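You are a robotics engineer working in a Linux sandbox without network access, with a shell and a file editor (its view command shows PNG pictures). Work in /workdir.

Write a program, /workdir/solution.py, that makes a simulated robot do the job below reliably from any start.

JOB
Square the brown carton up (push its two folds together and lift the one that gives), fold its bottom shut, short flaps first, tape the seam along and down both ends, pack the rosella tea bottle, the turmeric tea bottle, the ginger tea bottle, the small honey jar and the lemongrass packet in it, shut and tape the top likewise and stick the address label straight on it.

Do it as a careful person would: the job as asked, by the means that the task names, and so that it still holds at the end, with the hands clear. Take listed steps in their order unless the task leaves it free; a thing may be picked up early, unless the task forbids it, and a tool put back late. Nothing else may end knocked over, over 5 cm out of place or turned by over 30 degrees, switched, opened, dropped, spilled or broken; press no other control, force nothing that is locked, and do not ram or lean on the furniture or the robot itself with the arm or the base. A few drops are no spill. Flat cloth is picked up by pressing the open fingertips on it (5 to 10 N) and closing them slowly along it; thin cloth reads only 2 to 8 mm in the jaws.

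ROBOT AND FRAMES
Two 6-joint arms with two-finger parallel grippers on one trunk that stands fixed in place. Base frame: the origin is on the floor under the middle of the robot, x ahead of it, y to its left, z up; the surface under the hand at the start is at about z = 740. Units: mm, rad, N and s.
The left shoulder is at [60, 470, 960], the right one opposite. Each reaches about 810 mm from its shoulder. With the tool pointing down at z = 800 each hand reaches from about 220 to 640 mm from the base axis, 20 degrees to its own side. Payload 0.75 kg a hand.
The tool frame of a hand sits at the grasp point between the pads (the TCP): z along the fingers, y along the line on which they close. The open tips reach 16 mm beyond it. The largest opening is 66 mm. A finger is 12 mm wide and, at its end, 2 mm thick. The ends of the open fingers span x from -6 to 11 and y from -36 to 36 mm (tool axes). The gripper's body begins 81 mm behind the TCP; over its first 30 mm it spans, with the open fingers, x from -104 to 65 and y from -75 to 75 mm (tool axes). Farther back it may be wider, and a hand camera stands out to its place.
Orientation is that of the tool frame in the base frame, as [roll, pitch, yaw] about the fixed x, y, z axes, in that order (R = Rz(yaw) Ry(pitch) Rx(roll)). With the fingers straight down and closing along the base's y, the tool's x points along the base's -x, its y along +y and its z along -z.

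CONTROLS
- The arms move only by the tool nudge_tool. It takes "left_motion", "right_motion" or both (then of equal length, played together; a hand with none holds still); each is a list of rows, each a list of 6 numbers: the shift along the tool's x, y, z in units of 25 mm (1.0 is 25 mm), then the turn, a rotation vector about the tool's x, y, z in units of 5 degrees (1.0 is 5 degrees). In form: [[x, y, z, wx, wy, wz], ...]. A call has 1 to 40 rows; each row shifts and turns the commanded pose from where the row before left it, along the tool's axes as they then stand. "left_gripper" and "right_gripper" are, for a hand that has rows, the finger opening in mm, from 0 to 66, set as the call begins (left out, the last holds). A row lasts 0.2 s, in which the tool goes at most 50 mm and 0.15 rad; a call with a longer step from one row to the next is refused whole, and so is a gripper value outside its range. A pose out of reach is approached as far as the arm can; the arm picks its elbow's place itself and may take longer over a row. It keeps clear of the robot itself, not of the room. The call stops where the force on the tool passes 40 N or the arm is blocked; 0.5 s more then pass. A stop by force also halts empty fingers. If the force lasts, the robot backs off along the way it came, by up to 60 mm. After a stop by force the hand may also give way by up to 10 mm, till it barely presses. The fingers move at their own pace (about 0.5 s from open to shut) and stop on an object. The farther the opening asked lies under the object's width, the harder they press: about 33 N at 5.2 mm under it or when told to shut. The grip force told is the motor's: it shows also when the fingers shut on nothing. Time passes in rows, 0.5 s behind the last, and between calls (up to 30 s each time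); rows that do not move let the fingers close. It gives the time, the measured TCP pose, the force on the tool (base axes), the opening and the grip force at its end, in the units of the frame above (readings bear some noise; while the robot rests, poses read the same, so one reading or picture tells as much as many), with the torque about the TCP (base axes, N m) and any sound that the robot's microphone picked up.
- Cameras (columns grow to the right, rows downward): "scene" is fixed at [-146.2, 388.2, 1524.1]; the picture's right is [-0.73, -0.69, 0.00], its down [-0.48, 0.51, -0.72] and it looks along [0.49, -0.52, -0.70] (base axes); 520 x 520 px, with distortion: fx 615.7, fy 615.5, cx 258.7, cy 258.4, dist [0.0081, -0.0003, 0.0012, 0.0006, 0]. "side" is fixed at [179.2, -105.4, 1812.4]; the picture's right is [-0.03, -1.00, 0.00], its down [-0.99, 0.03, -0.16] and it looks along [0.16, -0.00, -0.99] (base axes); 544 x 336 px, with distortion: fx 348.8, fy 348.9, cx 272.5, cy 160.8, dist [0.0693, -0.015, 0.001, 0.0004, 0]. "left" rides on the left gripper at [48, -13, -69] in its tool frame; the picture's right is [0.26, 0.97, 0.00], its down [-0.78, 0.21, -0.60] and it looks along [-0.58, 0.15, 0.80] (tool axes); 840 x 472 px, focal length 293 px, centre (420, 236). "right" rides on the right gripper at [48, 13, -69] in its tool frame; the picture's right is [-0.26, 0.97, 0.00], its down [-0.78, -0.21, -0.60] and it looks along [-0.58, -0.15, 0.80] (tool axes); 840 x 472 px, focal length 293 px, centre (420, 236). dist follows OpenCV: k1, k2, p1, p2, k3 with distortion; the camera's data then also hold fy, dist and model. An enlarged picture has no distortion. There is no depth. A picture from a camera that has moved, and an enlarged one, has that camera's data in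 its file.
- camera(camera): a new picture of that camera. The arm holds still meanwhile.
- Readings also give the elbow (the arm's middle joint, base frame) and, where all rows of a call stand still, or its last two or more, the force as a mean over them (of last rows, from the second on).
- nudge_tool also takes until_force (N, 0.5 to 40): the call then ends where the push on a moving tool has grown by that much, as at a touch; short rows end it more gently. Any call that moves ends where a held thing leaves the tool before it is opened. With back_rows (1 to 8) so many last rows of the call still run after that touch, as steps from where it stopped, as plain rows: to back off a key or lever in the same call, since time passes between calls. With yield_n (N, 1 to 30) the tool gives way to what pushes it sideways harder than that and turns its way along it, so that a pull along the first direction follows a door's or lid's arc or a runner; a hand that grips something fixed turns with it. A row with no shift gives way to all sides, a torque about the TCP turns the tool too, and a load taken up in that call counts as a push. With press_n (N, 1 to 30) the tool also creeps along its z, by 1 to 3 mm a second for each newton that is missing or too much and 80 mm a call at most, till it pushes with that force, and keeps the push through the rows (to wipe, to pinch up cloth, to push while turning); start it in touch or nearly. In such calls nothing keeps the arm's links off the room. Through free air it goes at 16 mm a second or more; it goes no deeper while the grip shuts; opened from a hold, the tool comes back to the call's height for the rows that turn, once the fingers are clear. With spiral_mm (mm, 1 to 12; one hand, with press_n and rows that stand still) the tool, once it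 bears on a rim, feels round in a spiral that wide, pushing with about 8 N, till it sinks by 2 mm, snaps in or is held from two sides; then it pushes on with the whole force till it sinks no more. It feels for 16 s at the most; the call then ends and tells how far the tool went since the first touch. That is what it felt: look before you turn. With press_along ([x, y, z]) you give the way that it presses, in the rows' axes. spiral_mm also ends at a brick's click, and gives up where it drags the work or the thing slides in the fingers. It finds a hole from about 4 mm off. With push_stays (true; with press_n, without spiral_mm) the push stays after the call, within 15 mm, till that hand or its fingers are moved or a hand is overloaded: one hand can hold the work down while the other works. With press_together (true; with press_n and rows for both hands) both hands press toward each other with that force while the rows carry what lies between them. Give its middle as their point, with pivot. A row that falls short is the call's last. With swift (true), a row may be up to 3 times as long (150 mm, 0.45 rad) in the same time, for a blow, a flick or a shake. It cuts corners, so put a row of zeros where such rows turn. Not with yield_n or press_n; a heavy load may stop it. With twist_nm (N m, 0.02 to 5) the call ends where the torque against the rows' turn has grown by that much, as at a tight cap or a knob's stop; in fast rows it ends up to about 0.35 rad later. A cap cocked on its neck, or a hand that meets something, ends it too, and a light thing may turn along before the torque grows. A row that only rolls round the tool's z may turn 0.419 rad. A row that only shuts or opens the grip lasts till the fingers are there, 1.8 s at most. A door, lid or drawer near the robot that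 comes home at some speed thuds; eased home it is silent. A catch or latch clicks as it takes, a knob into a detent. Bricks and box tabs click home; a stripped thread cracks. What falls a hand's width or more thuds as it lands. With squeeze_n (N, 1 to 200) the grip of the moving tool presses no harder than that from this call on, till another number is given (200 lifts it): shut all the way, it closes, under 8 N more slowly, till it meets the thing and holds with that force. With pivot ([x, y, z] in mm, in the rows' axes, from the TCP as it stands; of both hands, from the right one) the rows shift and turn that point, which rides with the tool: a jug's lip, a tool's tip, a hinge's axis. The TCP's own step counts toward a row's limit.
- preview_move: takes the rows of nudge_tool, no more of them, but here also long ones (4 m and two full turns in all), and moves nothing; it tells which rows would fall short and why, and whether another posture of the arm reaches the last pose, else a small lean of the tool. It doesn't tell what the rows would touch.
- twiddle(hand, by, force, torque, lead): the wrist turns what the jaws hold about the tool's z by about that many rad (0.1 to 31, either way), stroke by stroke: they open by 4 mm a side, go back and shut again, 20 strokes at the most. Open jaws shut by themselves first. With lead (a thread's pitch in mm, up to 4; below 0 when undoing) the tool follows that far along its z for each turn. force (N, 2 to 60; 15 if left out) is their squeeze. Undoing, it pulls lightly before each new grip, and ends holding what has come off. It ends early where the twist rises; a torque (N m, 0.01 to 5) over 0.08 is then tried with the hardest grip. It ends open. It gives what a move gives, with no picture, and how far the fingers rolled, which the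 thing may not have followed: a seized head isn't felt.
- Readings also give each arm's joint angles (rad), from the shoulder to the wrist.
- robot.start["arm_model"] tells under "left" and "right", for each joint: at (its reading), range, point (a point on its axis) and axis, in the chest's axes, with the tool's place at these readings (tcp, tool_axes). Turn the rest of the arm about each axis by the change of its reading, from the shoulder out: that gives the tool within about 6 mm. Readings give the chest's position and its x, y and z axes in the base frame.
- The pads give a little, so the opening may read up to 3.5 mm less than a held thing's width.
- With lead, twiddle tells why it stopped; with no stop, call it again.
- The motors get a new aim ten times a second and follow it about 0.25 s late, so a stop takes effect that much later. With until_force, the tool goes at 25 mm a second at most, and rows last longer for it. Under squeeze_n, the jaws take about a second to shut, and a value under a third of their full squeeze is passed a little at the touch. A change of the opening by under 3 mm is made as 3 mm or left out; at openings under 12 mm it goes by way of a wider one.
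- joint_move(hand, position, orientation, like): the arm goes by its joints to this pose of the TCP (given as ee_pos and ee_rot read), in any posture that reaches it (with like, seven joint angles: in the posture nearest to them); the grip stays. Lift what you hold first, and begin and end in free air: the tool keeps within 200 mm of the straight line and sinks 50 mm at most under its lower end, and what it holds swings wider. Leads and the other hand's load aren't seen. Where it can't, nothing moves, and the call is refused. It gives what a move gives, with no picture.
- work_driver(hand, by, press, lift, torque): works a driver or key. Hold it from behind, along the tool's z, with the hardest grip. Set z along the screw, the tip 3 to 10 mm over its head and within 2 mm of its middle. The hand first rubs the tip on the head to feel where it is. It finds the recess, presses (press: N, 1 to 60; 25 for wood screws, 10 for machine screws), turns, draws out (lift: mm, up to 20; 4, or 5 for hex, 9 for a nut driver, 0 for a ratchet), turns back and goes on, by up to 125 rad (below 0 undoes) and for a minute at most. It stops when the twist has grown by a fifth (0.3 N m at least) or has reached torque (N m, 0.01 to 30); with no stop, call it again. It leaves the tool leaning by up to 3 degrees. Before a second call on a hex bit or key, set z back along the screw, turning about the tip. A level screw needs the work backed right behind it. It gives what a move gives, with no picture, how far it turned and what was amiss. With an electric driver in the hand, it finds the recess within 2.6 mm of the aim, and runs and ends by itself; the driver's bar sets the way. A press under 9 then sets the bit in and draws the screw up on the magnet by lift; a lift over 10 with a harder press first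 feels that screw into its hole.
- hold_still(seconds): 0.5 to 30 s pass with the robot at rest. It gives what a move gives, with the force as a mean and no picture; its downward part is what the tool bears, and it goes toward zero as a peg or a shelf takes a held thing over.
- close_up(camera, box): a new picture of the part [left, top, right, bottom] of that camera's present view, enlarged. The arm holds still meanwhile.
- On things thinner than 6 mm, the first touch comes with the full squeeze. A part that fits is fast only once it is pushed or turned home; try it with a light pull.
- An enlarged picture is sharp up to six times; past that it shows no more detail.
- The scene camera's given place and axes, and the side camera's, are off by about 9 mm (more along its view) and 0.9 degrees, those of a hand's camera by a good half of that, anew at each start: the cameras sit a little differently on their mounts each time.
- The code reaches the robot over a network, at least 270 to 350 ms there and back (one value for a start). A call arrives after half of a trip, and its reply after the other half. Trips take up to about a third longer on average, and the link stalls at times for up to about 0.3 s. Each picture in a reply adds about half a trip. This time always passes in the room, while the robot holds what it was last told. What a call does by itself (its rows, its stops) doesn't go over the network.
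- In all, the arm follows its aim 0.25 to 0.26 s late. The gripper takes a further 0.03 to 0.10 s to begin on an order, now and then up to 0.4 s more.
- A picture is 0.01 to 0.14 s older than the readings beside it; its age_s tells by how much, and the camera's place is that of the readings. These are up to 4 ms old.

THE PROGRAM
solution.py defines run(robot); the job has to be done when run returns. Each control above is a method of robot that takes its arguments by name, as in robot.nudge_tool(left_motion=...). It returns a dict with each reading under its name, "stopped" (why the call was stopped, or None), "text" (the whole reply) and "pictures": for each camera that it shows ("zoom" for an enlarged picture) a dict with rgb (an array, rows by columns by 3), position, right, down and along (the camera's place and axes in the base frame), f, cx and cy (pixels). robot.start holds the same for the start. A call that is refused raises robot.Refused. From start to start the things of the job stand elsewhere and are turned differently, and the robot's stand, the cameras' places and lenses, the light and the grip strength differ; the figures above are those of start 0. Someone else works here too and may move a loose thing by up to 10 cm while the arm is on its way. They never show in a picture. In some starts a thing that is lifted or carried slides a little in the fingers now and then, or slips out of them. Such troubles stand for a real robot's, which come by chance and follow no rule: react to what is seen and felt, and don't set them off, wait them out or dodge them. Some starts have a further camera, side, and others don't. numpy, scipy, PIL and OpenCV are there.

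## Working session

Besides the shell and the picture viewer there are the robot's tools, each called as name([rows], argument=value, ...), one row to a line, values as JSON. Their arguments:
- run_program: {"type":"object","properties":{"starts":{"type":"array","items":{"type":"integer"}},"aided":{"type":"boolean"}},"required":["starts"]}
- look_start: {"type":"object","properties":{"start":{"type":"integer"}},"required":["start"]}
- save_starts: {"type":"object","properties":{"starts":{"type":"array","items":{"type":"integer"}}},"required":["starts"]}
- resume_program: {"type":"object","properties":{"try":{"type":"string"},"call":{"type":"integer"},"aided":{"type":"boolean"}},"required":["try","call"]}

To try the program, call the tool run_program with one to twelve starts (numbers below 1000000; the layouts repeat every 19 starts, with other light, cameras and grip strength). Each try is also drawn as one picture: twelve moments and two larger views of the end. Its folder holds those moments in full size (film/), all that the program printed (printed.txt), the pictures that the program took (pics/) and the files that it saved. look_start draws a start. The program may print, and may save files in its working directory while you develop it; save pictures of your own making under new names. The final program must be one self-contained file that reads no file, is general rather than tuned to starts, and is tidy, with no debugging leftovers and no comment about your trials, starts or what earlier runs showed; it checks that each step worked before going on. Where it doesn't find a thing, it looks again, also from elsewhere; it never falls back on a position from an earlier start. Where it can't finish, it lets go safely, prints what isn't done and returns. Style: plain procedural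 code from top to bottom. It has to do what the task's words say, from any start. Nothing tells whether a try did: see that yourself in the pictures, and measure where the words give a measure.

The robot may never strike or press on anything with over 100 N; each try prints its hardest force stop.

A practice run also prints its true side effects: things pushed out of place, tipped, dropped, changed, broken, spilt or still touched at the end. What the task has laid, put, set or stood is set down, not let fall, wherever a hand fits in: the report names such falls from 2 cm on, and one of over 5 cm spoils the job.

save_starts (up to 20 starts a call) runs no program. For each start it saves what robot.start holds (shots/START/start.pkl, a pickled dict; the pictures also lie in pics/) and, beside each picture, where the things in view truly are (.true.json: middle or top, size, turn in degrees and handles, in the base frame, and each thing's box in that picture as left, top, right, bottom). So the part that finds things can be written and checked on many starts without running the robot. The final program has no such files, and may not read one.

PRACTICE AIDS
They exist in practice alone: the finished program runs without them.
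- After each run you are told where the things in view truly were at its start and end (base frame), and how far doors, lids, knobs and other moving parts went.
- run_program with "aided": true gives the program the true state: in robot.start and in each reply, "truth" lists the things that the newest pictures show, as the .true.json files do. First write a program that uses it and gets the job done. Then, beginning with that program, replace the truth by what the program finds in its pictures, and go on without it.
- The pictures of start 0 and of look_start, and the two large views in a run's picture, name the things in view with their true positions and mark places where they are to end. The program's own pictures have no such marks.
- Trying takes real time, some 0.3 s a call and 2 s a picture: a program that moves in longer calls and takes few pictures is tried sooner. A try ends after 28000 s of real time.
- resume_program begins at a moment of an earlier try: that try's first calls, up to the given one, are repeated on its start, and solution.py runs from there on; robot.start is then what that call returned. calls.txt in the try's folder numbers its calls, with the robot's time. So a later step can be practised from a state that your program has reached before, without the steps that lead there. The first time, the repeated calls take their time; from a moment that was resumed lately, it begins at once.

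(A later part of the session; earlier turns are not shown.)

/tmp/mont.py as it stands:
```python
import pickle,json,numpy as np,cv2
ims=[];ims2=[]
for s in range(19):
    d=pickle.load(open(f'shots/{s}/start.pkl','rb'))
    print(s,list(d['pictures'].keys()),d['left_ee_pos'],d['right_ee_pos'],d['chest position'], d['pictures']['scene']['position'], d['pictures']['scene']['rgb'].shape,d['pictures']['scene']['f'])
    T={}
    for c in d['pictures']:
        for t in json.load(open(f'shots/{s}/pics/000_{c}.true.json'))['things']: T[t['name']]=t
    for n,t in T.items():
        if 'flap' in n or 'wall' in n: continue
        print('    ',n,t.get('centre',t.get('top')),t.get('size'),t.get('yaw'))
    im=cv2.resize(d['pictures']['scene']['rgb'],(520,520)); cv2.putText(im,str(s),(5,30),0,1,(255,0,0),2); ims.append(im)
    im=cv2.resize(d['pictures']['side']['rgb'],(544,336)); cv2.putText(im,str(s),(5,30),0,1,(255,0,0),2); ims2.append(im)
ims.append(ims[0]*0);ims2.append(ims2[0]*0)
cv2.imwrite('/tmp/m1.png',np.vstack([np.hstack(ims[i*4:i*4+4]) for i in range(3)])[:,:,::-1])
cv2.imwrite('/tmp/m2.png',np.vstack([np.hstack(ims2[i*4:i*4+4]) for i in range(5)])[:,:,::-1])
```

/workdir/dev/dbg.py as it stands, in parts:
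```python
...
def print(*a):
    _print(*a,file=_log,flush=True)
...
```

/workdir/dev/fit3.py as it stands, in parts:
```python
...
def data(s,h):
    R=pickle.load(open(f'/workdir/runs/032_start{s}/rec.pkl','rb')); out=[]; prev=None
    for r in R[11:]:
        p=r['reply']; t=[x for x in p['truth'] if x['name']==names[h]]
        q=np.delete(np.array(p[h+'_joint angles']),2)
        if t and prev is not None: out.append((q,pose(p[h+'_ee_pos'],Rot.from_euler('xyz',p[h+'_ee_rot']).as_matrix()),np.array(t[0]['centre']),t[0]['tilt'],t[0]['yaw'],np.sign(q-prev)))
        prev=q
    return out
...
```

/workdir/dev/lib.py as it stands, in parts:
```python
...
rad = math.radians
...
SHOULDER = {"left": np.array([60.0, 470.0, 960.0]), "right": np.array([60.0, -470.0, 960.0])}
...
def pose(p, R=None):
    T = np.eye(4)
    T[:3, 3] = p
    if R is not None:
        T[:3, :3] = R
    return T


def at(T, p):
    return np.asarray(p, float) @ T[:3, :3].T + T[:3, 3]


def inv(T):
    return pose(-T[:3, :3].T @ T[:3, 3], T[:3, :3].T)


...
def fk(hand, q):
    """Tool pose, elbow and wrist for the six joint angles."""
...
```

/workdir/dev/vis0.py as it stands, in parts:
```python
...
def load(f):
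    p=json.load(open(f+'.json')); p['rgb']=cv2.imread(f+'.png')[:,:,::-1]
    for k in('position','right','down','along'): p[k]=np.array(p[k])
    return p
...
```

run_program(starts=[19,14,10,5])

```text
start 19: the program ran to its end; ended at 134 s after 76 calls; force stops 0; side effects: none; picture: runs/033_start19/film.png
truly, at the start (base frame, mm): brown carton middle [363.0, -175.0, 742.0], turned -90.0 degrees; rosella tea bottle middle [433.0, 181.0, 795.0], turned -143.0 degrees; brown carton inside top [303.0, -175.0, 818.0], turned -90.0 degrees; turmeric tea bottle middle [262.0, -6.0, 795.0], turned -8.0 degrees; ginger tea bottle middle [250.0, 204.0, 795.0], turned -158.0 degrees; small honey jar middle [338.0, 15.0, 772.0], turned -98.0 degrees; lemongrass packet middle [336.0, 215.0, 770.0], turned 102.0 degrees; address label middle [478.0, 75.0, 815.0], turned -90.0 degrees; brown carton left wall middle [363.0, -140.0, 748.0], turned to 2.0 degrees (shut 90.0, open 0.0); brown carton left top flap middle [463.0, -140.0, 748.0], turned to 0.0 degrees (shut 90.0, open 0.0); brown carton left bottom flap middle [263.0, -140.0, 748.0], turned to 0.0 degrees (shut 90.0, open 0.0); brown carton front top flap middle [467.0, -175.0, 742.0], turned to 0.0 degrees (shut 90.0, open 0.0); brown carton front bottom flap middle [259.0, -175.0, 742.0], turned to 0.0 degrees (shut 90.0, open 0.0); brown carton back wall middle [363.0, -325.0, 751.0], turned to 178.0 degrees (shut 90.0, open 0.0); brown carton back top flap middle [467.0, -325.0, 751.0], turned to 0.0 degrees (shut 90.0, open 0.0); brown carton back bottom flap middle [259.0, -325.0, 751.0], turned to 0.0 degrees (shut 90.0, open 0.0)
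truly, at the end (base frame, mm): brown carton middle [363.0, -175.0, 742.0], turned -90.0 degrees; rosella tea bottle middle [433.0, 181.0, 795.0], turned -143.0 degrees; brown carton inside top [303.0, -175.0, 818.0], turned -90.0 degrees; turmeric tea bottle middle [262.0, -6.0, 795.0], turned -8.0 degrees; ginger tea bottle middle [250.0, 204.0, 795.0], turned -158.0 degrees; small honey jar middle [338.0, 15.0, 772.0], turned -98.0 degrees; lemongrass packet middle [336.0, 215.0, 770.0], turned 102.0 degrees; address label middle [478.0, 75.0, 815.0], turned -90.0 degrees; brown carton back wall middle [363.0, -325.0, 751.0], turned to 178.0 degrees (shut 90.0, open 0.0); brown carton back bottom flap middle [259.0, -325.0, 751.0], turned to 0.0 degrees (shut 90.0, open 0.0); brown carton left wall middle [363.0, -140.0, 748.0], turned to 2.0 degrees (shut 90.0, open 0.0); brown carton front bottom flap middle [259.0, -175.0, 742.0], turned to 0.0 degrees (shut 90.0, open 0.0); brown carton left bottom flap middle [263.0, -140.0, 748.0], turned to 0.0 degrees (shut 90.0, open 0.0); brown carton right wall middle [363.0, -360.0, 744.0], turned to 2.0 degrees (shut 90.0, open 0.0); brown carton right bottom flap middle [263.0, -360.0, 744.0], turned to -0.0 degrees (shut 90.0, open 0.0); brown carton back top flap middle [467.0, -325.0, 751.0], turned to 0.0 degrees (shut 90.0, open 0.0)
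truly, parts that move: brown carton left wall turns from 90 (shut) to 0 (open) degrees: 2 at the start, 2 to 2 on the way, 2 at the end; brown carton left top flap turns from 90 (shut) to 0 (open) degrees: 0 at the start, 0 to 0 on the way, 0 at the end; brown carton left bottom flap turns from 90 (shut) to 0 (open) degrees: 0 at the start, 0 to 0 on the way, 0 at the end; brown carton front top flap turns from 90 (shut) to 0 (open) degrees: 0 at the start, 0 to 0 on the way, 0 at the end; brown carton front bottom flap turns from 90 (shut) to 0 (open) degrees: 0 at the start, 0 to 0 on the way, 0 at the end; brown carton back wall turns from 90 (shut) to 0 (open) degrees: 178 at the start, 178 to 178 on the way, 178 at the end; brown carton back top flap turns from 90 (shut) to 0 (open) degrees: 0 at the start, 0 to 0 on the way, 0 at the end; brown carton back bottom flap turns from 90 (shut) to 0 (open) degrees: 0 at the start, 0 to 0 on the way, 0 at the end

start 14: the program ran to its end; ended at 138 s after 76 calls; force stops 0; side effects: none; picture: runs/033_start14/film.png
truly, at the start (base frame, mm): brown carton middle [363.0, -75.0, 742.0], turned -90.0 degrees; rosella tea bottle middle [421.0, 278.0, 795.0], turned 113.0 degrees; brown carton inside top [303.0, -75.0, 818.0], turned -90.0 degrees; turmeric tea bottle middle [247.0, 180.0, 795.0], turned -92.0 degrees; ginger tea bottle middle [251.0, 255.0, 795.0], turned -106.0 degrees; small honey jar middle [316.0, 140.0, 772.0], turned 88.0 degrees; lemongrass packet middle [334.0, 259.0, 770.0], turned 87.0 degrees; address label middle [478.0, 175.0, 815.0], turned -90.0 degrees; brown carton left wall middle [363.0, -40.0, 748.0], turned to 2.0 degrees (shut 90.0, open 0.0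); brown carton left bottom flap middle [263.0, -40.0, 748.0], turned to 0.0 degrees (shut 90.0, open 0.0); brown carton front bottom flap middle [259.0, -75.0, 742.0], turned to 0.0 degrees (shut 90.0, open 0.0); brown carton left top flap middle [463.0, -40.0, 748.0], turned to 0.0 degrees (shut 90.0, open 0.0); brown carton front top flap middle [467.0, -75.0, 742.0], turned to 0.0 degrees (shut 90.0, open 0.0); brown carton back wall middle [363.0, -225.0, 751.0], turned to 178.0 degrees (shut 90.0, open 0.0); brown carton back bottom flap middle [259.0, -225.0, 751.0], turned to 0.0 degrees (shut 90.0, open 0.0); brown carton back top flap middle [467.0, -225.0, 751.0], turned to 0.0 degrees (shut 90.0, open 0.0)
truly, at the end (base frame, mm): brown carton middle [363.0, -75.0, 742.0], turned -90.0 degrees; rosella tea bottle middle [421.0, 278.0, 795.0], turned 113.0 degrees; brown carton inside top [303.0, -75.0, 818.0], turned -90.0 degrees; turmeric tea bottle middle [247.0, 180.0, 795.0], turned -92.0 degrees; ginger tea bottle middle [251.0, 255.0, 795.0], turned -106.0 degrees; small honey jar middle [316.0, 140.0, 772.0], turned 88.0 degrees; lemongrass packet middle [334.0, 259.0, 770.0], turned 87.0 degrees; address label middle [478.0, 175.0, 815.0], turned -90.0 degrees; brown carton back wall middle [363.0, -225.0, 751.0], turned to 178.0 degrees (shut 90.0, open 0.0); brown carton back bottom flap middle [259.0, -225.0, 751.0], turned to 0.0 degrees (shut 90.0, open 0.0); brown carton back top flap middle [467.0, -225.0, 751.0], turned to 0.0 degrees (shut 90.0, open 0.0); label feeder middle [504.0, 175.0, 777.0], turned -90.0 degrees; brown carton front bottom flap middle [259.0, -75.0, 742.0], turned to 0.0 degrees (shut 90.0, open 0.0); blue tape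 gun middle [372.0, -471.0, 769.0], turned 10.0 degrees; brown carton left wall middle [363.0, -40.0, 748.0], turned to 2.0 degrees (shut 90.0, open 0.0); brown carton left bottom flap middle [263.0, -40.0, 748.0], turned to 0.0 degrees (shut 90.0, open 0.0)
truly, parts that move: brown carton left wall turns from 90 (shut) to 0 (open) degrees: 2 at the start, 2 to 2 on the way, 2 at the end; brown carton left bottom flap turns from 90 (shut) to 0 (open) degrees: 0 at the start, 0 to 0 on the way, 0 at the end; brown carton front bottom flap turns from 90 (shut) to 0 (open) degrees: 0 at the start, 0 to 0 on the way, 0 at the end; brown carton left top flap turns from 90 (shut) to 0 (open) degrees: 0 at the start, 0 to 0 on the way, 0 at the end; brown carton front top flap turns from 90 (shut) to 0 (open) degrees: 0 at the start, 0 to 0 on the way, 0 at the end; brown carton back wall turns from 90 (shut) to 0 (open) degrees: 178 at the start, 178 to 178 on the way, 178 at the end; brown carton back bottom flap turns from 90 (shut) to 0 (open) degrees: 0 at the start, 0 to 0 on the way, 0 at the end; brown carton back top flap turns from 90 (shut) to 0 (open) degrees: 0 at the start, 0 to 0 on the way, 0 at the end

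start 10: the program ran to its end; ended at 143 s after 76 calls; force stops 0; side effects: none; picture: runs/033_start10/film.png
truly, at the start (base frame, mm): brown carton middle [462.0, -215.0, 742.0], turned -56.0 degrees; rosella tea bottle middle [312.0, -19.0, 795.0], turned -84.0 degrees; brown carton inside top [413.0, -249.0, 818.0], turned -56.0 degrees; turmeric tea bottle middle [407.0, -37.0, 795.0], turned -157.0 degrees; ginger tea bottle middle [385.0, 72.0, 795.0], turned 40.0 degrees; small honey jar middle [492.0, 216.0, 772.0], turned 95.0 degrees; lemongrass packet middle [443.0, 141.0, 770.0], turned -179.0 degrees; address label middle [589.0, 82.0, 815.0], turned -88.0 degrees; label feeder middle [615.0, 83.0, 777.0], turned -88.0 degrees; brown carton left top flap middle [525.0, -129.0, 748.0], turned to 0.0 degrees (shut 90.0, open 0.0); brown carton left wall middle [442.0, -186.0, 748.0], turned to 2.0 degrees (shut 90.0, open 0.0); brown carton left bottom flap middle [360.0, -243.0, 748.0], turned to 0.0 degrees (shut 90.0, open 0.0); brown carton front top flap middle [548.0, -156.0, 742.0], turned to 0.0 degrees (shut 90.0, open 0.0); brown carton front bottom flap middle [377.0, -274.0, 742.0], turned to 0.0 degrees (shut 90.0, open 0.0)
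truly, at the end (base frame, mm): brown carton middle [462.0, -215.0, 742.0], turned -56.0 degrees; rosella tea bottle middle [312.0, -19.0, 795.0], turned -84.0 degrees; brown carton inside top [413.0, -249.0, 818.0], turned -56.0 degrees; turmeric tea bottle middle [407.0, -37.0, 795.0], turned -157.0 degrees; ginger tea bottle middle [385.0, 72.0, 795.0], turned 40.0 degrees; small honey jar middle [492.0, 216.0, 772.0], turned 95.0 degrees; lemongrass packet middle [443.0, 141.0, 770.0], turned -179.0 degrees; address label middle [589.0, 82.0, 815.0], turned -88.0 degrees; brown carton left bottom flap middle [360.0, -243.0, 748.0], turned to 0.0 degrees (shut 90.0, open 0.0); brown carton front bottom flap middle [377.0, -274.0, 742.0], turned to 0.0 degrees (shut 90.0, open 0.0); brown carton left wall middle [442.0, -186.0, 748.0], turned to 2.0 degrees (shut 90.0, open 0.0); brown carton back bottom flap middle [462.0, -397.0, 751.0], turned to 0.0 degrees (shut 90.0, open 0.0); brown carton back wall middle [547.0, -339.0, 751.0], turned to 178.0 degrees (shut 90.0, open 0.0); brown carton left top flap middle [525.0, -129.0, 748.0], turned to 0.0 degrees (shut 90.0, open 0.0); brown carton front top flap middle [548.0, -156.0, 742.0], turned to 0.0 degrees (shut 90.0, open 0.0); brown carton back top flap middle [633.0, -280.0, 751.0], turned to 0.0 degrees (shut 90.0, open 0.0)
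truly, parts that move: brown carton left top flap turns from 90 (shut) to 0 (open) degrees: 0 at the start, 0 to 0 on the way, 0 at the end; brown carton left wall turns from 90 (shut) to 0 (open) degrees: 2 at the start, 2 to 2 on the way, 2 at the end; brown carton left bottom flap turns from 90 (shut) to 0 (open) degrees: 0 at the start, 0 to 0 on the way, 0 at the end; brown carton front top flap turns from 90 (shut) to 0 (open) degrees: 0 at the start, 0 to 0 on the way, 0 at the end; brown carton front bottom flap turns from 90 (shut) to 0 (open) degrees: 0 at the start, 0 to 0 on the way, 0 at the end; brown carton back bottom flap turns from 90 (shut) to 0 (open) degrees: 0 at the start, 0 to 0 on the way, 0 at the end; brown carton back wall turns from 90 (shut) to 0 (open) degrees: 178 at the start, 178 to 178 on the way, 178 at the end; brown carton back top flap turns from 90 (shut) to 0 (open) degrees: 0 at the start, 0 to 0 on the way, 0 at the end

start 5: the program ran to its end; ended at 139 s after 76 calls; force stops 0; side effects: none; picture: runs/033_start5/film.png
truly, at the start (base frame, mm): brown carton middle [303.0, -240.0, 742.0], turned -93.0 degrees; rosella tea bottle middle [306.0, 74.0, 795.0], turned 113.0 degrees; brown carton inside top [244.0, -237.0, 818.0], turned -93.0 degrees; turmeric tea bottle middle [214.0, 20.0, 795.0], turned 29.0 degrees; ginger tea bottle middle [246.0, 174.0, 795.0], turned 57.0 degrees; small honey jar middle [311.0, -2.0, 772.0], turned 112.0 degrees; lemongrass packet middle [370.0, 187.0, 770.0], turned 152.0 degrees; address label middle [446.0, -7.0, 815.0], turned -108.0 degrees; brown carton left wall middle [305.0, -205.0, 748.0], turned to 2.0 degrees (shut 90.0, open 0.0);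 brown carton left top flap middle [405.0, -210.0, 748.0], turned to 0.0 degrees (shut 90.0, open 0.0); brown carton back wall middle [296.0, -390.0, 751.0], turned to 178.0 degrees (shut 90.0, open 0.0); brown carton front top flap middle [407.0, -245.0, 742.0], turned to 0.0 degrees (shut 90.0, open 0.0); label feeder middle [470.0, -15.0, 777.0], turned -108.0 degrees; brown carton left bottom flap middle [205.0, -200.0, 748.0], turned to 0.0 degrees (shut 90.0, open 0.0); brown carton back top flap middle [400.0, -395.0, 751.0], turned to 0.0 degrees (shut 90.0, open 0.0); brown carton front bottom flap middle [199.0, -235.0, 742.0], turned to 0.0 degrees (shut 90.0, open 0.0)
truly, at the end (base frame, mm): brown carton middle [303.0, -240.0, 742.0], turned -93.0 degrees; rosella tea bottle middle [306.0, 74.0, 795.0], turned 113.0 degrees; brown carton inside top [244.0, -237.0, 818.0], turned -93.0 degrees; turmeric tea bottle middle [214.0, 20.0, 795.0], turned 29.0 degrees; ginger tea bottle middle [246.0, 174.0, 795.0], turned 57.0 degrees; small honey jar middle [311.0, -2.0, 772.0], turned 112.0 degrees; lemongrass packet middle [370.0, 187.0, 770.0], turned 152.0 degrees; address label middle [446.0, -7.0, 815.0], turned -108.0 degrees; brown carton left wall middle [305.0, -205.0, 748.0], turned to 2.0 degrees (shut 90.0, open 0.0); brown carton left top flap middle [405.0, -210.0, 748.0], turned to 0.0 degrees (shut 90.0, open 0.0); brown carton front top flap middle [407.0, -245.0, 742.0], turned to 0.0 degrees (shut 90.0, open 0.0); brown carton back wall middle [296.0, -390.0, 751.0], turned to 178.0 degrees (shut 90.0, open 0.0); brown carton left bottom flap middle [205.0, -200.0, 748.0], turned to 0.0 degrees (shut 90.0, open 0.0); brown carton front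 bottom flap middle [199.0, -235.0, 742.0], turned to 0.0 degrees (shut 90.0, open 0.0); brown carton back top flap middle [400.0, -395.0, 751.0], turned to 0.0 degrees (shut 90.0, open 0.0); brown carton right wall middle [294.0, -425.0, 744.0], turned to 2.0 degrees (shut 90.0, open 0.0)
truly, parts that move: brown carton left wall turns from 90 (shut) to 0 (open) degrees: 2 at the start, 2 to 2 on the way, 2 at the end; brown carton left top flap turns from 90 (shut) to 0 (open) degrees: 0 at the start, 0 to 0 on the way, 0 at the end; brown carton back wall turns from 90 (shut) to 0 (open) degrees: 178 at the start, 178 to 178 on the way, 178 at the end; brown carton front top flap turns from 90 (shut) to 0 (open) degrees: 0 at the start, 0 to 0 on the way, 0 at the end; brown carton left bottom flap turns from 90 (shut) to 0 (open) degrees: 0 at the start, 0 to 0 on the way, 0 at the end; brown carton back top flap turns from 90 (shut) to 0 (open) degrees: 0 at the start, 0 to 0 on the way, 0 at the end; brown carton front bottom flap turns from 90 (shut) to 0 (open) degrees: 0 at the start, 0 to 0 on the way, 0 at the end; brown carton right wall turns from 90 (shut) to 0 (open) degrees: 2 at the start, 2 to 2 on the way, 2 at the end
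```

```bash
cd /workdir/dev; ./mont.py -c 5 -w 320 -s 10 'l0*' 'l1[0-4]' 'r0*' 'zs*'; cat ../runs/033_start10/l03.json | head -c 500
```

```text
['/workdir/runs/033_start10'] 31
{"position": [310.3, 135.5, 1337.7], "right": [0.1371, -0.9193, 0.3688], "down": [-0.9733, -0.1942, -0.1222], "along": [0.1838, -0.3422, -0.9215], "f": 293.3, "cx": 420.0, "cy": 236.0, "age_s": 0.1, "truth": null, "now": {"left_ee_pos": [327.0, 104.9, 1259.5], "left_ee_rot": [2.864, -0.801, 0.164], "left_contact_force": [0.9, -1.3, -3.3], "left_moment": [0.12, 0.22, 0.13], "left_finger_gap": 66.0, "left_grasp_force": 0.1, "left_joint angles": [1.22, 0.105, 0.0, 0.977, -0.681, 1.534, -2.04], "lef
```

View /tmp/a.png

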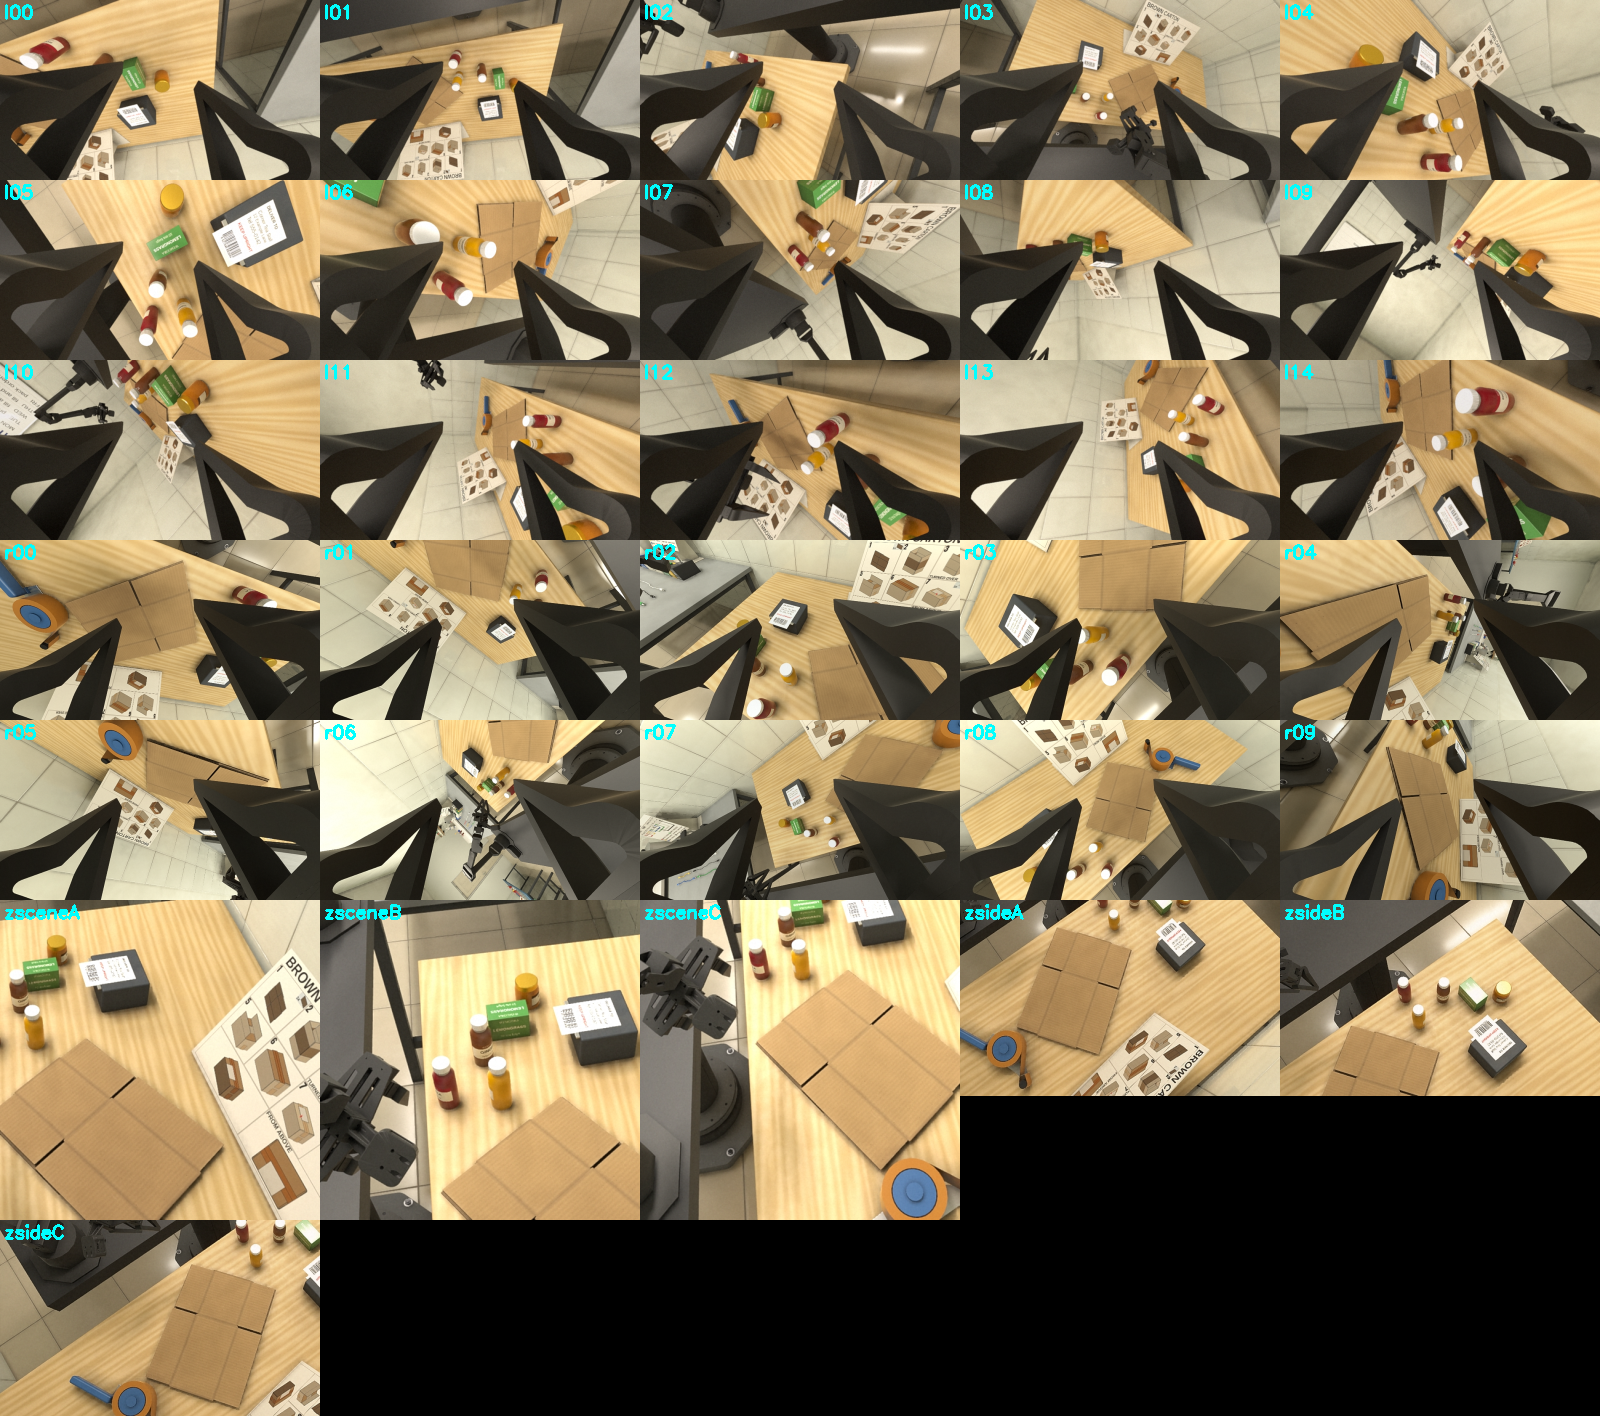

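```bash
cd /workdir/dev; cat > cal0.py <<'E'
import sys,glob,time,pickle
from vis0 import *
from scipy.optimize import least_squares
np.set_printoptions(precision=2,suppress=True,linewidth=200)
def rays(p,uv):
    uv=np.asarray(uv,float).reshape(-1,1,2)
    K=np.array([[p['f'],0,p['cx']],[0,p.get('fy',p['f']),p['cy']],[0,0,1]])
    n=cv2.undistortPoints(uv,K,np.array(p.get('dist',[0]*5),float))[:,0]
    d=np.c_[n,np.ones(len(n))]; return d/np.linalg.norm(d,axis=1,keepdims=True)
def frame(p):
    R=np.column_stack([p['right'],p['down'],p['along']]); return pose(p['position'],Rot.from_matrix(R).as_matrix())
def features(p):
    g=cv2.cvtColor(np.ascontiguousarray(p['rgb']),cv2.COLOR_RGB2GRAY)
    mask=(cv2.GaussianBlur(g,(0,0),4)>70).astype(np.uint8)
    k,d=cv2.SIFT_create(1500,contrastThreshold=0.02,enable_precise_upscale=True).detectAndCompute(g,mask)
    d=np.sqrt(d/(d.sum(1,keepdims=True)+1e-6))
    return rays(p,[x.pt for x in k]),d
def views(d,sel=None):
    V=[]
    for f in sorted(glob.glob(d+'/*.json')):
        n=f.split('/')[-1][:-5]
        if n=='tmp' or n[:5] in('scene','side0','side1') and not n.endswith('15'): continue
        cam='left' if n[0]=='l' else 'right' if n[0]=='r' else 'scene' if 'scene' in n else 'side'
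        if sel and not sel(n,cam): continue
        p=load(f[:-5]); v=dict(name=n,cam=cam,T=frame(p),p=p)
        if cam in SHOULDER:
            now=p['now']; T=pose(now[cam+'_ee_pos'],Rot.from_euler('xyz',now[cam+'_ee_rot']).as_matrix())
            v['q']=np.delete(np.array(now[cam+'_joint angles']),2); v['M']=inv(T)@v['T']
        v['r'],v['d']=features(p); V.append(v)
    return V
OFF={'left':0,'right':18,'scene':36,'side':42}
PRIOR=np.r_[np.tile(np.r_[rad(1.5)*np.ones(3),rad(3)*np.ones(3),rad(1.5)*np.ones(6),4*np.ones(3),rad(.5)*np.ones(3)],2),np.tile(np.r_[8*np.ones(3),rad(.7)*np.ones(3)],2)]
def place(v,x):
    x=x[OFF[v['cam']]:]
    if v['cam'] in SHOULDER: return fk(v['cam'],v['q']+x[:6]+x[6:12]*v['q'])[0]@v['M']@pose(x[12:15],Rot.from_rotvec(x[15:18]).as_matrix())
    return pose(v['T'][:3,3]+x[:3],Rot.from_rotvec(x[3:6]).as_matrix()@v['T'][:3,:3])
def match(V,ratio=0.8):
    out=[]
    for i,a in enumerate(V):
        for j,b in enumerate(V[:i]):
            if np.linalg.norm(a['T'][:3,3]-b['T'][:3,3])<40: continue
            S=a['d']@b['d'].T; k=S.argmax(1); n=np.arange(len(k)); best=S[n,k]; mutual=S.argmax(0)[k]==n
            S[n,k]=0; ok=mutual&(1-best<ratio**2*(1-S.max(1)))
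            out+=[np.r_[i,j,a['r'][m],b['r'][k[m]]] for m in np.flatnonzero(ok)]
    return np.array(out)
def misses(V,M,x):
    T=np.array([place(v,x) for v in V]); A,B=T[M[:,0].astype(int)],T[M[:,1].astype(int)]
    a=np.einsum('nij,nj->ni',A[:,:3,:3],M[:,2:5]); b=np.einsum('nij,nj->ni',B[:,:3,:3],M[:,5:8]); t=B[:,:3,3]-A[:,:3,3]
    na,nb=np.cross(t,a),np.cross(t,b); e=(na*b).sum(1)/np.sqrt((na**2+nb**2).sum(1))
    c=np.cross(a,b); da=(nb*c).sum(1)/(c*c).sum(1); db=(na*c).sum(1)/(c*c).sum(1)
    return e,da,db,A[:,:3,3]+a*da[:,None]
def solve(V,M,verbose=True):
    x=np.zeros(48)
    e,da,db,P=misses(V,M,x); M=M[(np.abs(e)<0.15)&(da>150)&(db>150)]
    for s in (0.05,0.03,0.02,0.012,0.008,0.005,0.003,0.002,0.002,0.0015,0.0015,0.0015):
        e,da,db,P=misses(V,M,x); w=1/(1+(e/s)**2)/s*((da>150)&(db>150))/2
        Jm=np.array([(misses(V,M,x+d*1e-3)[0]-e)/1e-3 for d in np.diag(PRIOR)]).T*w[:,None]
        H=Jm.T@Jm+np.eye(48); x=x-PRIOR*np.linalg.solve(H,Jm.T@(w*e)+x/PRIOR)
    e,da,db,P=misses(V,M,x); ok=np.abs(e)<0.003
    if verbose: print('matches',len(M),'inliers',ok.sum(),'median px',np.median(np.abs(e[ok]))*293,'per view',np.bincount(M[ok][:,:2].astype(int).ravel(),minlength=len(V)))
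    return x,P[ok],M[ok]
def show(x):
    for h in SHOULDER: y=x[OFF[h]:]; print(' ',h,'a',np.degrees(y[:6]),'b',np.degrees(y[6:12]),'m',y[12:15],np.degrees(y[15:18]))
    for h in('scene','side'): y=x[OFF[h]:]; print(' ',h,y[:3],np.degrees(y[3:6]))
if __name__=='__main__':
    for s in sys.argv[1:]:
        t=time.time(); V=views(f'/workdir/runs/033_start{s}'); t1=time.time(); M=match(V); t2=time.time(); x,P,Mi=solve(V,M); show(x); print(t1-t,t2-t1,time.time()-t2)
        pickle.dump((x,P),open(f'/tmp/cal{s}.pkl','wb'))
        if s=='19':
            import fit3
            for h in SHOULDER:
                y=x[OFF[h]:]; L=np.array([at(inv(fk(h,d[0]+y[:6]+y[6:12]*d[0])[0]),d[2]) for d in fit3.data(19,h)]); print('  bottle in tool',L.mean(0),L.std(0))
E
python3 cal0.py 19 14 10 5
```

```text
matches 25901 inliers 15329 median px 0.23857772359238533 per view [ 376 1275  239 1377  743   92  327  446  392  232  355 1096  768 1061  813  357  507  823  241  854 1026  514  199  823  804  489  570 1073  508  983  882  444  884  160  331  419 1060  243 1338
  931 1267  419  666 1107  782  362]
  left a [-0.47  0.07  0.41 -1.75  3.58 -1.33] b [-0.05  0.12 -0.1   0.   -0.05  0.01] m [-1.41 -3.43  5.55] [ 0.24 -0.26 -0.03]
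  right a [-0.11 -0.42  0.59  4.01 -0.99  0.63] b [-0.05 -0.07 -0.23 -0.04 -0.09 -0.05] m [ 3.27  2.5  10.58] [-0.84  0.09  0.11]
  scene [ 3.04 -8.08 10.43] [-0.4  -0.59  1.1 ]
  side [ 1.25  8.24 -2.34] [ 0.14 -0.78  0.94]
4.306418180465698 3.130551338195801 4.818000078201294
  bottle in tool [ 3.45 -4.3  43.18] [8.54 7.11 5.98]
  bottle in tool [-9.67 -1.81 44.21] [5.87 5.   6.51]
matches 37458 inliers 24781 median px 0.22829380612954042 per view [ 973 1522  313 1492 1133  284  289  875  330  221  317 1173 1333 1345 1043  643  355 1734  264 1441 1906 1120  550 1143 1363 1515 1973 2271 1270 2134 1978  444 1261  302 1415 1138 1764  171 1634
 1390 1384  792   79 1489 1390  606]
  left a [-1.84  0.08 -0.25  5.35 -0.64  0.48] b [-0.13 -0.15  0.03  0.04  0.2   0.02] m [ 1.7   3.44 -5.79] [-0.28  0.31 -0.16]
  right a [ 0.02  0.25  0.24  0.01 -1.25  1.58] b [-0.1  -0.2  -0.19  0.01 -0.09  0.03] m [ 0.68 -2.11 -5.76] [-0.41 -0.08  0.35]
  scene [ 4.49 -8.09  1.33] [0.71 0.39 0.05]
  side [ 2.82 -1.02  0.36] [-0.36 -0.15  0.6 ]
4.448283433914185 2.302025556564331 6.628410339355469
matches 22529 inliers 10147 median px 0.28569551302940904 per view [486 935 199 931 455 141 141 330 208  62 244 689 651 483 538 172 246 812 174 513 820 549 300 283 517 339 569 771 405 503 635 311 611 103 353 334 888 248 829 206 881 293 306 395 212 223]
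  left a [ 2.28 -0.77  0.73 -4.51 -3.06  1.78] b [ 0.39  0.67 -0.05 -0.18 -0.    0.09] m [ 2.06 -1.17 -0.15] [0.15 0.08 0.08]
  right a [-1.02 -0.09 -0.23  0.31  2.35 -1.99] b [-0.03  0.17  0.09  0.07  0.03 -0.02] m [ 5.5   1.01 -1.27] [-0.12  0.01 -0.05]
  scene [-25.62 -13.01   8.65] [-0.19  0.27 -0.7 ]
  side [-0.63 -7.96  4.08] [ 0.28  0.53 -1.2 ]
4.388149261474609 3.543044090270996 4.2407612800598145
matches 28059 inliers 16208 median px 0.2502468234682134 per view [ 409 1137  229 1580  642   87  414  671  409  194  285  908  947 1192 1134  302  449  906  248  806 1124  645  365  703  713  907  893 1306  490 1028 1066  421  810  242  496  770 1191  234  822
  770  961  245  739 1088  939  499]
  left a [-0.82 -0.28  0.39  0.71  2.54  1.57] b [ 0.27  0.32  0.04 -0.03  0.12  0.03] m [10.68 -1.36 -3.93] [-0.16 -0.61 -0.59]
  right a [ 0.43 -0.03 -0.07  0.07  0.95  2.12] b [ 0.06  0.1   0.13 -0.    0.09  0.04] m [ 1.01  2.52 -3.13] [0.2  0.07 0.16]
  scene [-6.41 -1.31 14.62] [ 0.23 -0.13  1.13]
  side [-5.78 -2.63 -1.1 ] [-0.07 -0.43  0.39]
4.2920660972595215 3.055647134780884 4.894066333770752
```

```bash
cd /workdir; ls dev; ls
```

```text
build.sh
cal0.py
chk.py
common.py
dbg.py
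dry.py
e1.py
e10.py
e11.py
e12.py
e13.py
e14.py
e2.py
e3.py
e4.py
e5.py
e6.py
e7.py
e8.py
e9.py
fit.py
fit2.py
fit3.py
fit4.py
ids.py
lay.py
lib.py
log
mkid.py
mkres.py
mont.py
ov.py
plat.py
rec.py
res.py
sq.py
st.py
tail.py
tour.pkl
tour.py
vis0.py
__pycache__
dev
pics
runs
shots
solution.py
start0
```

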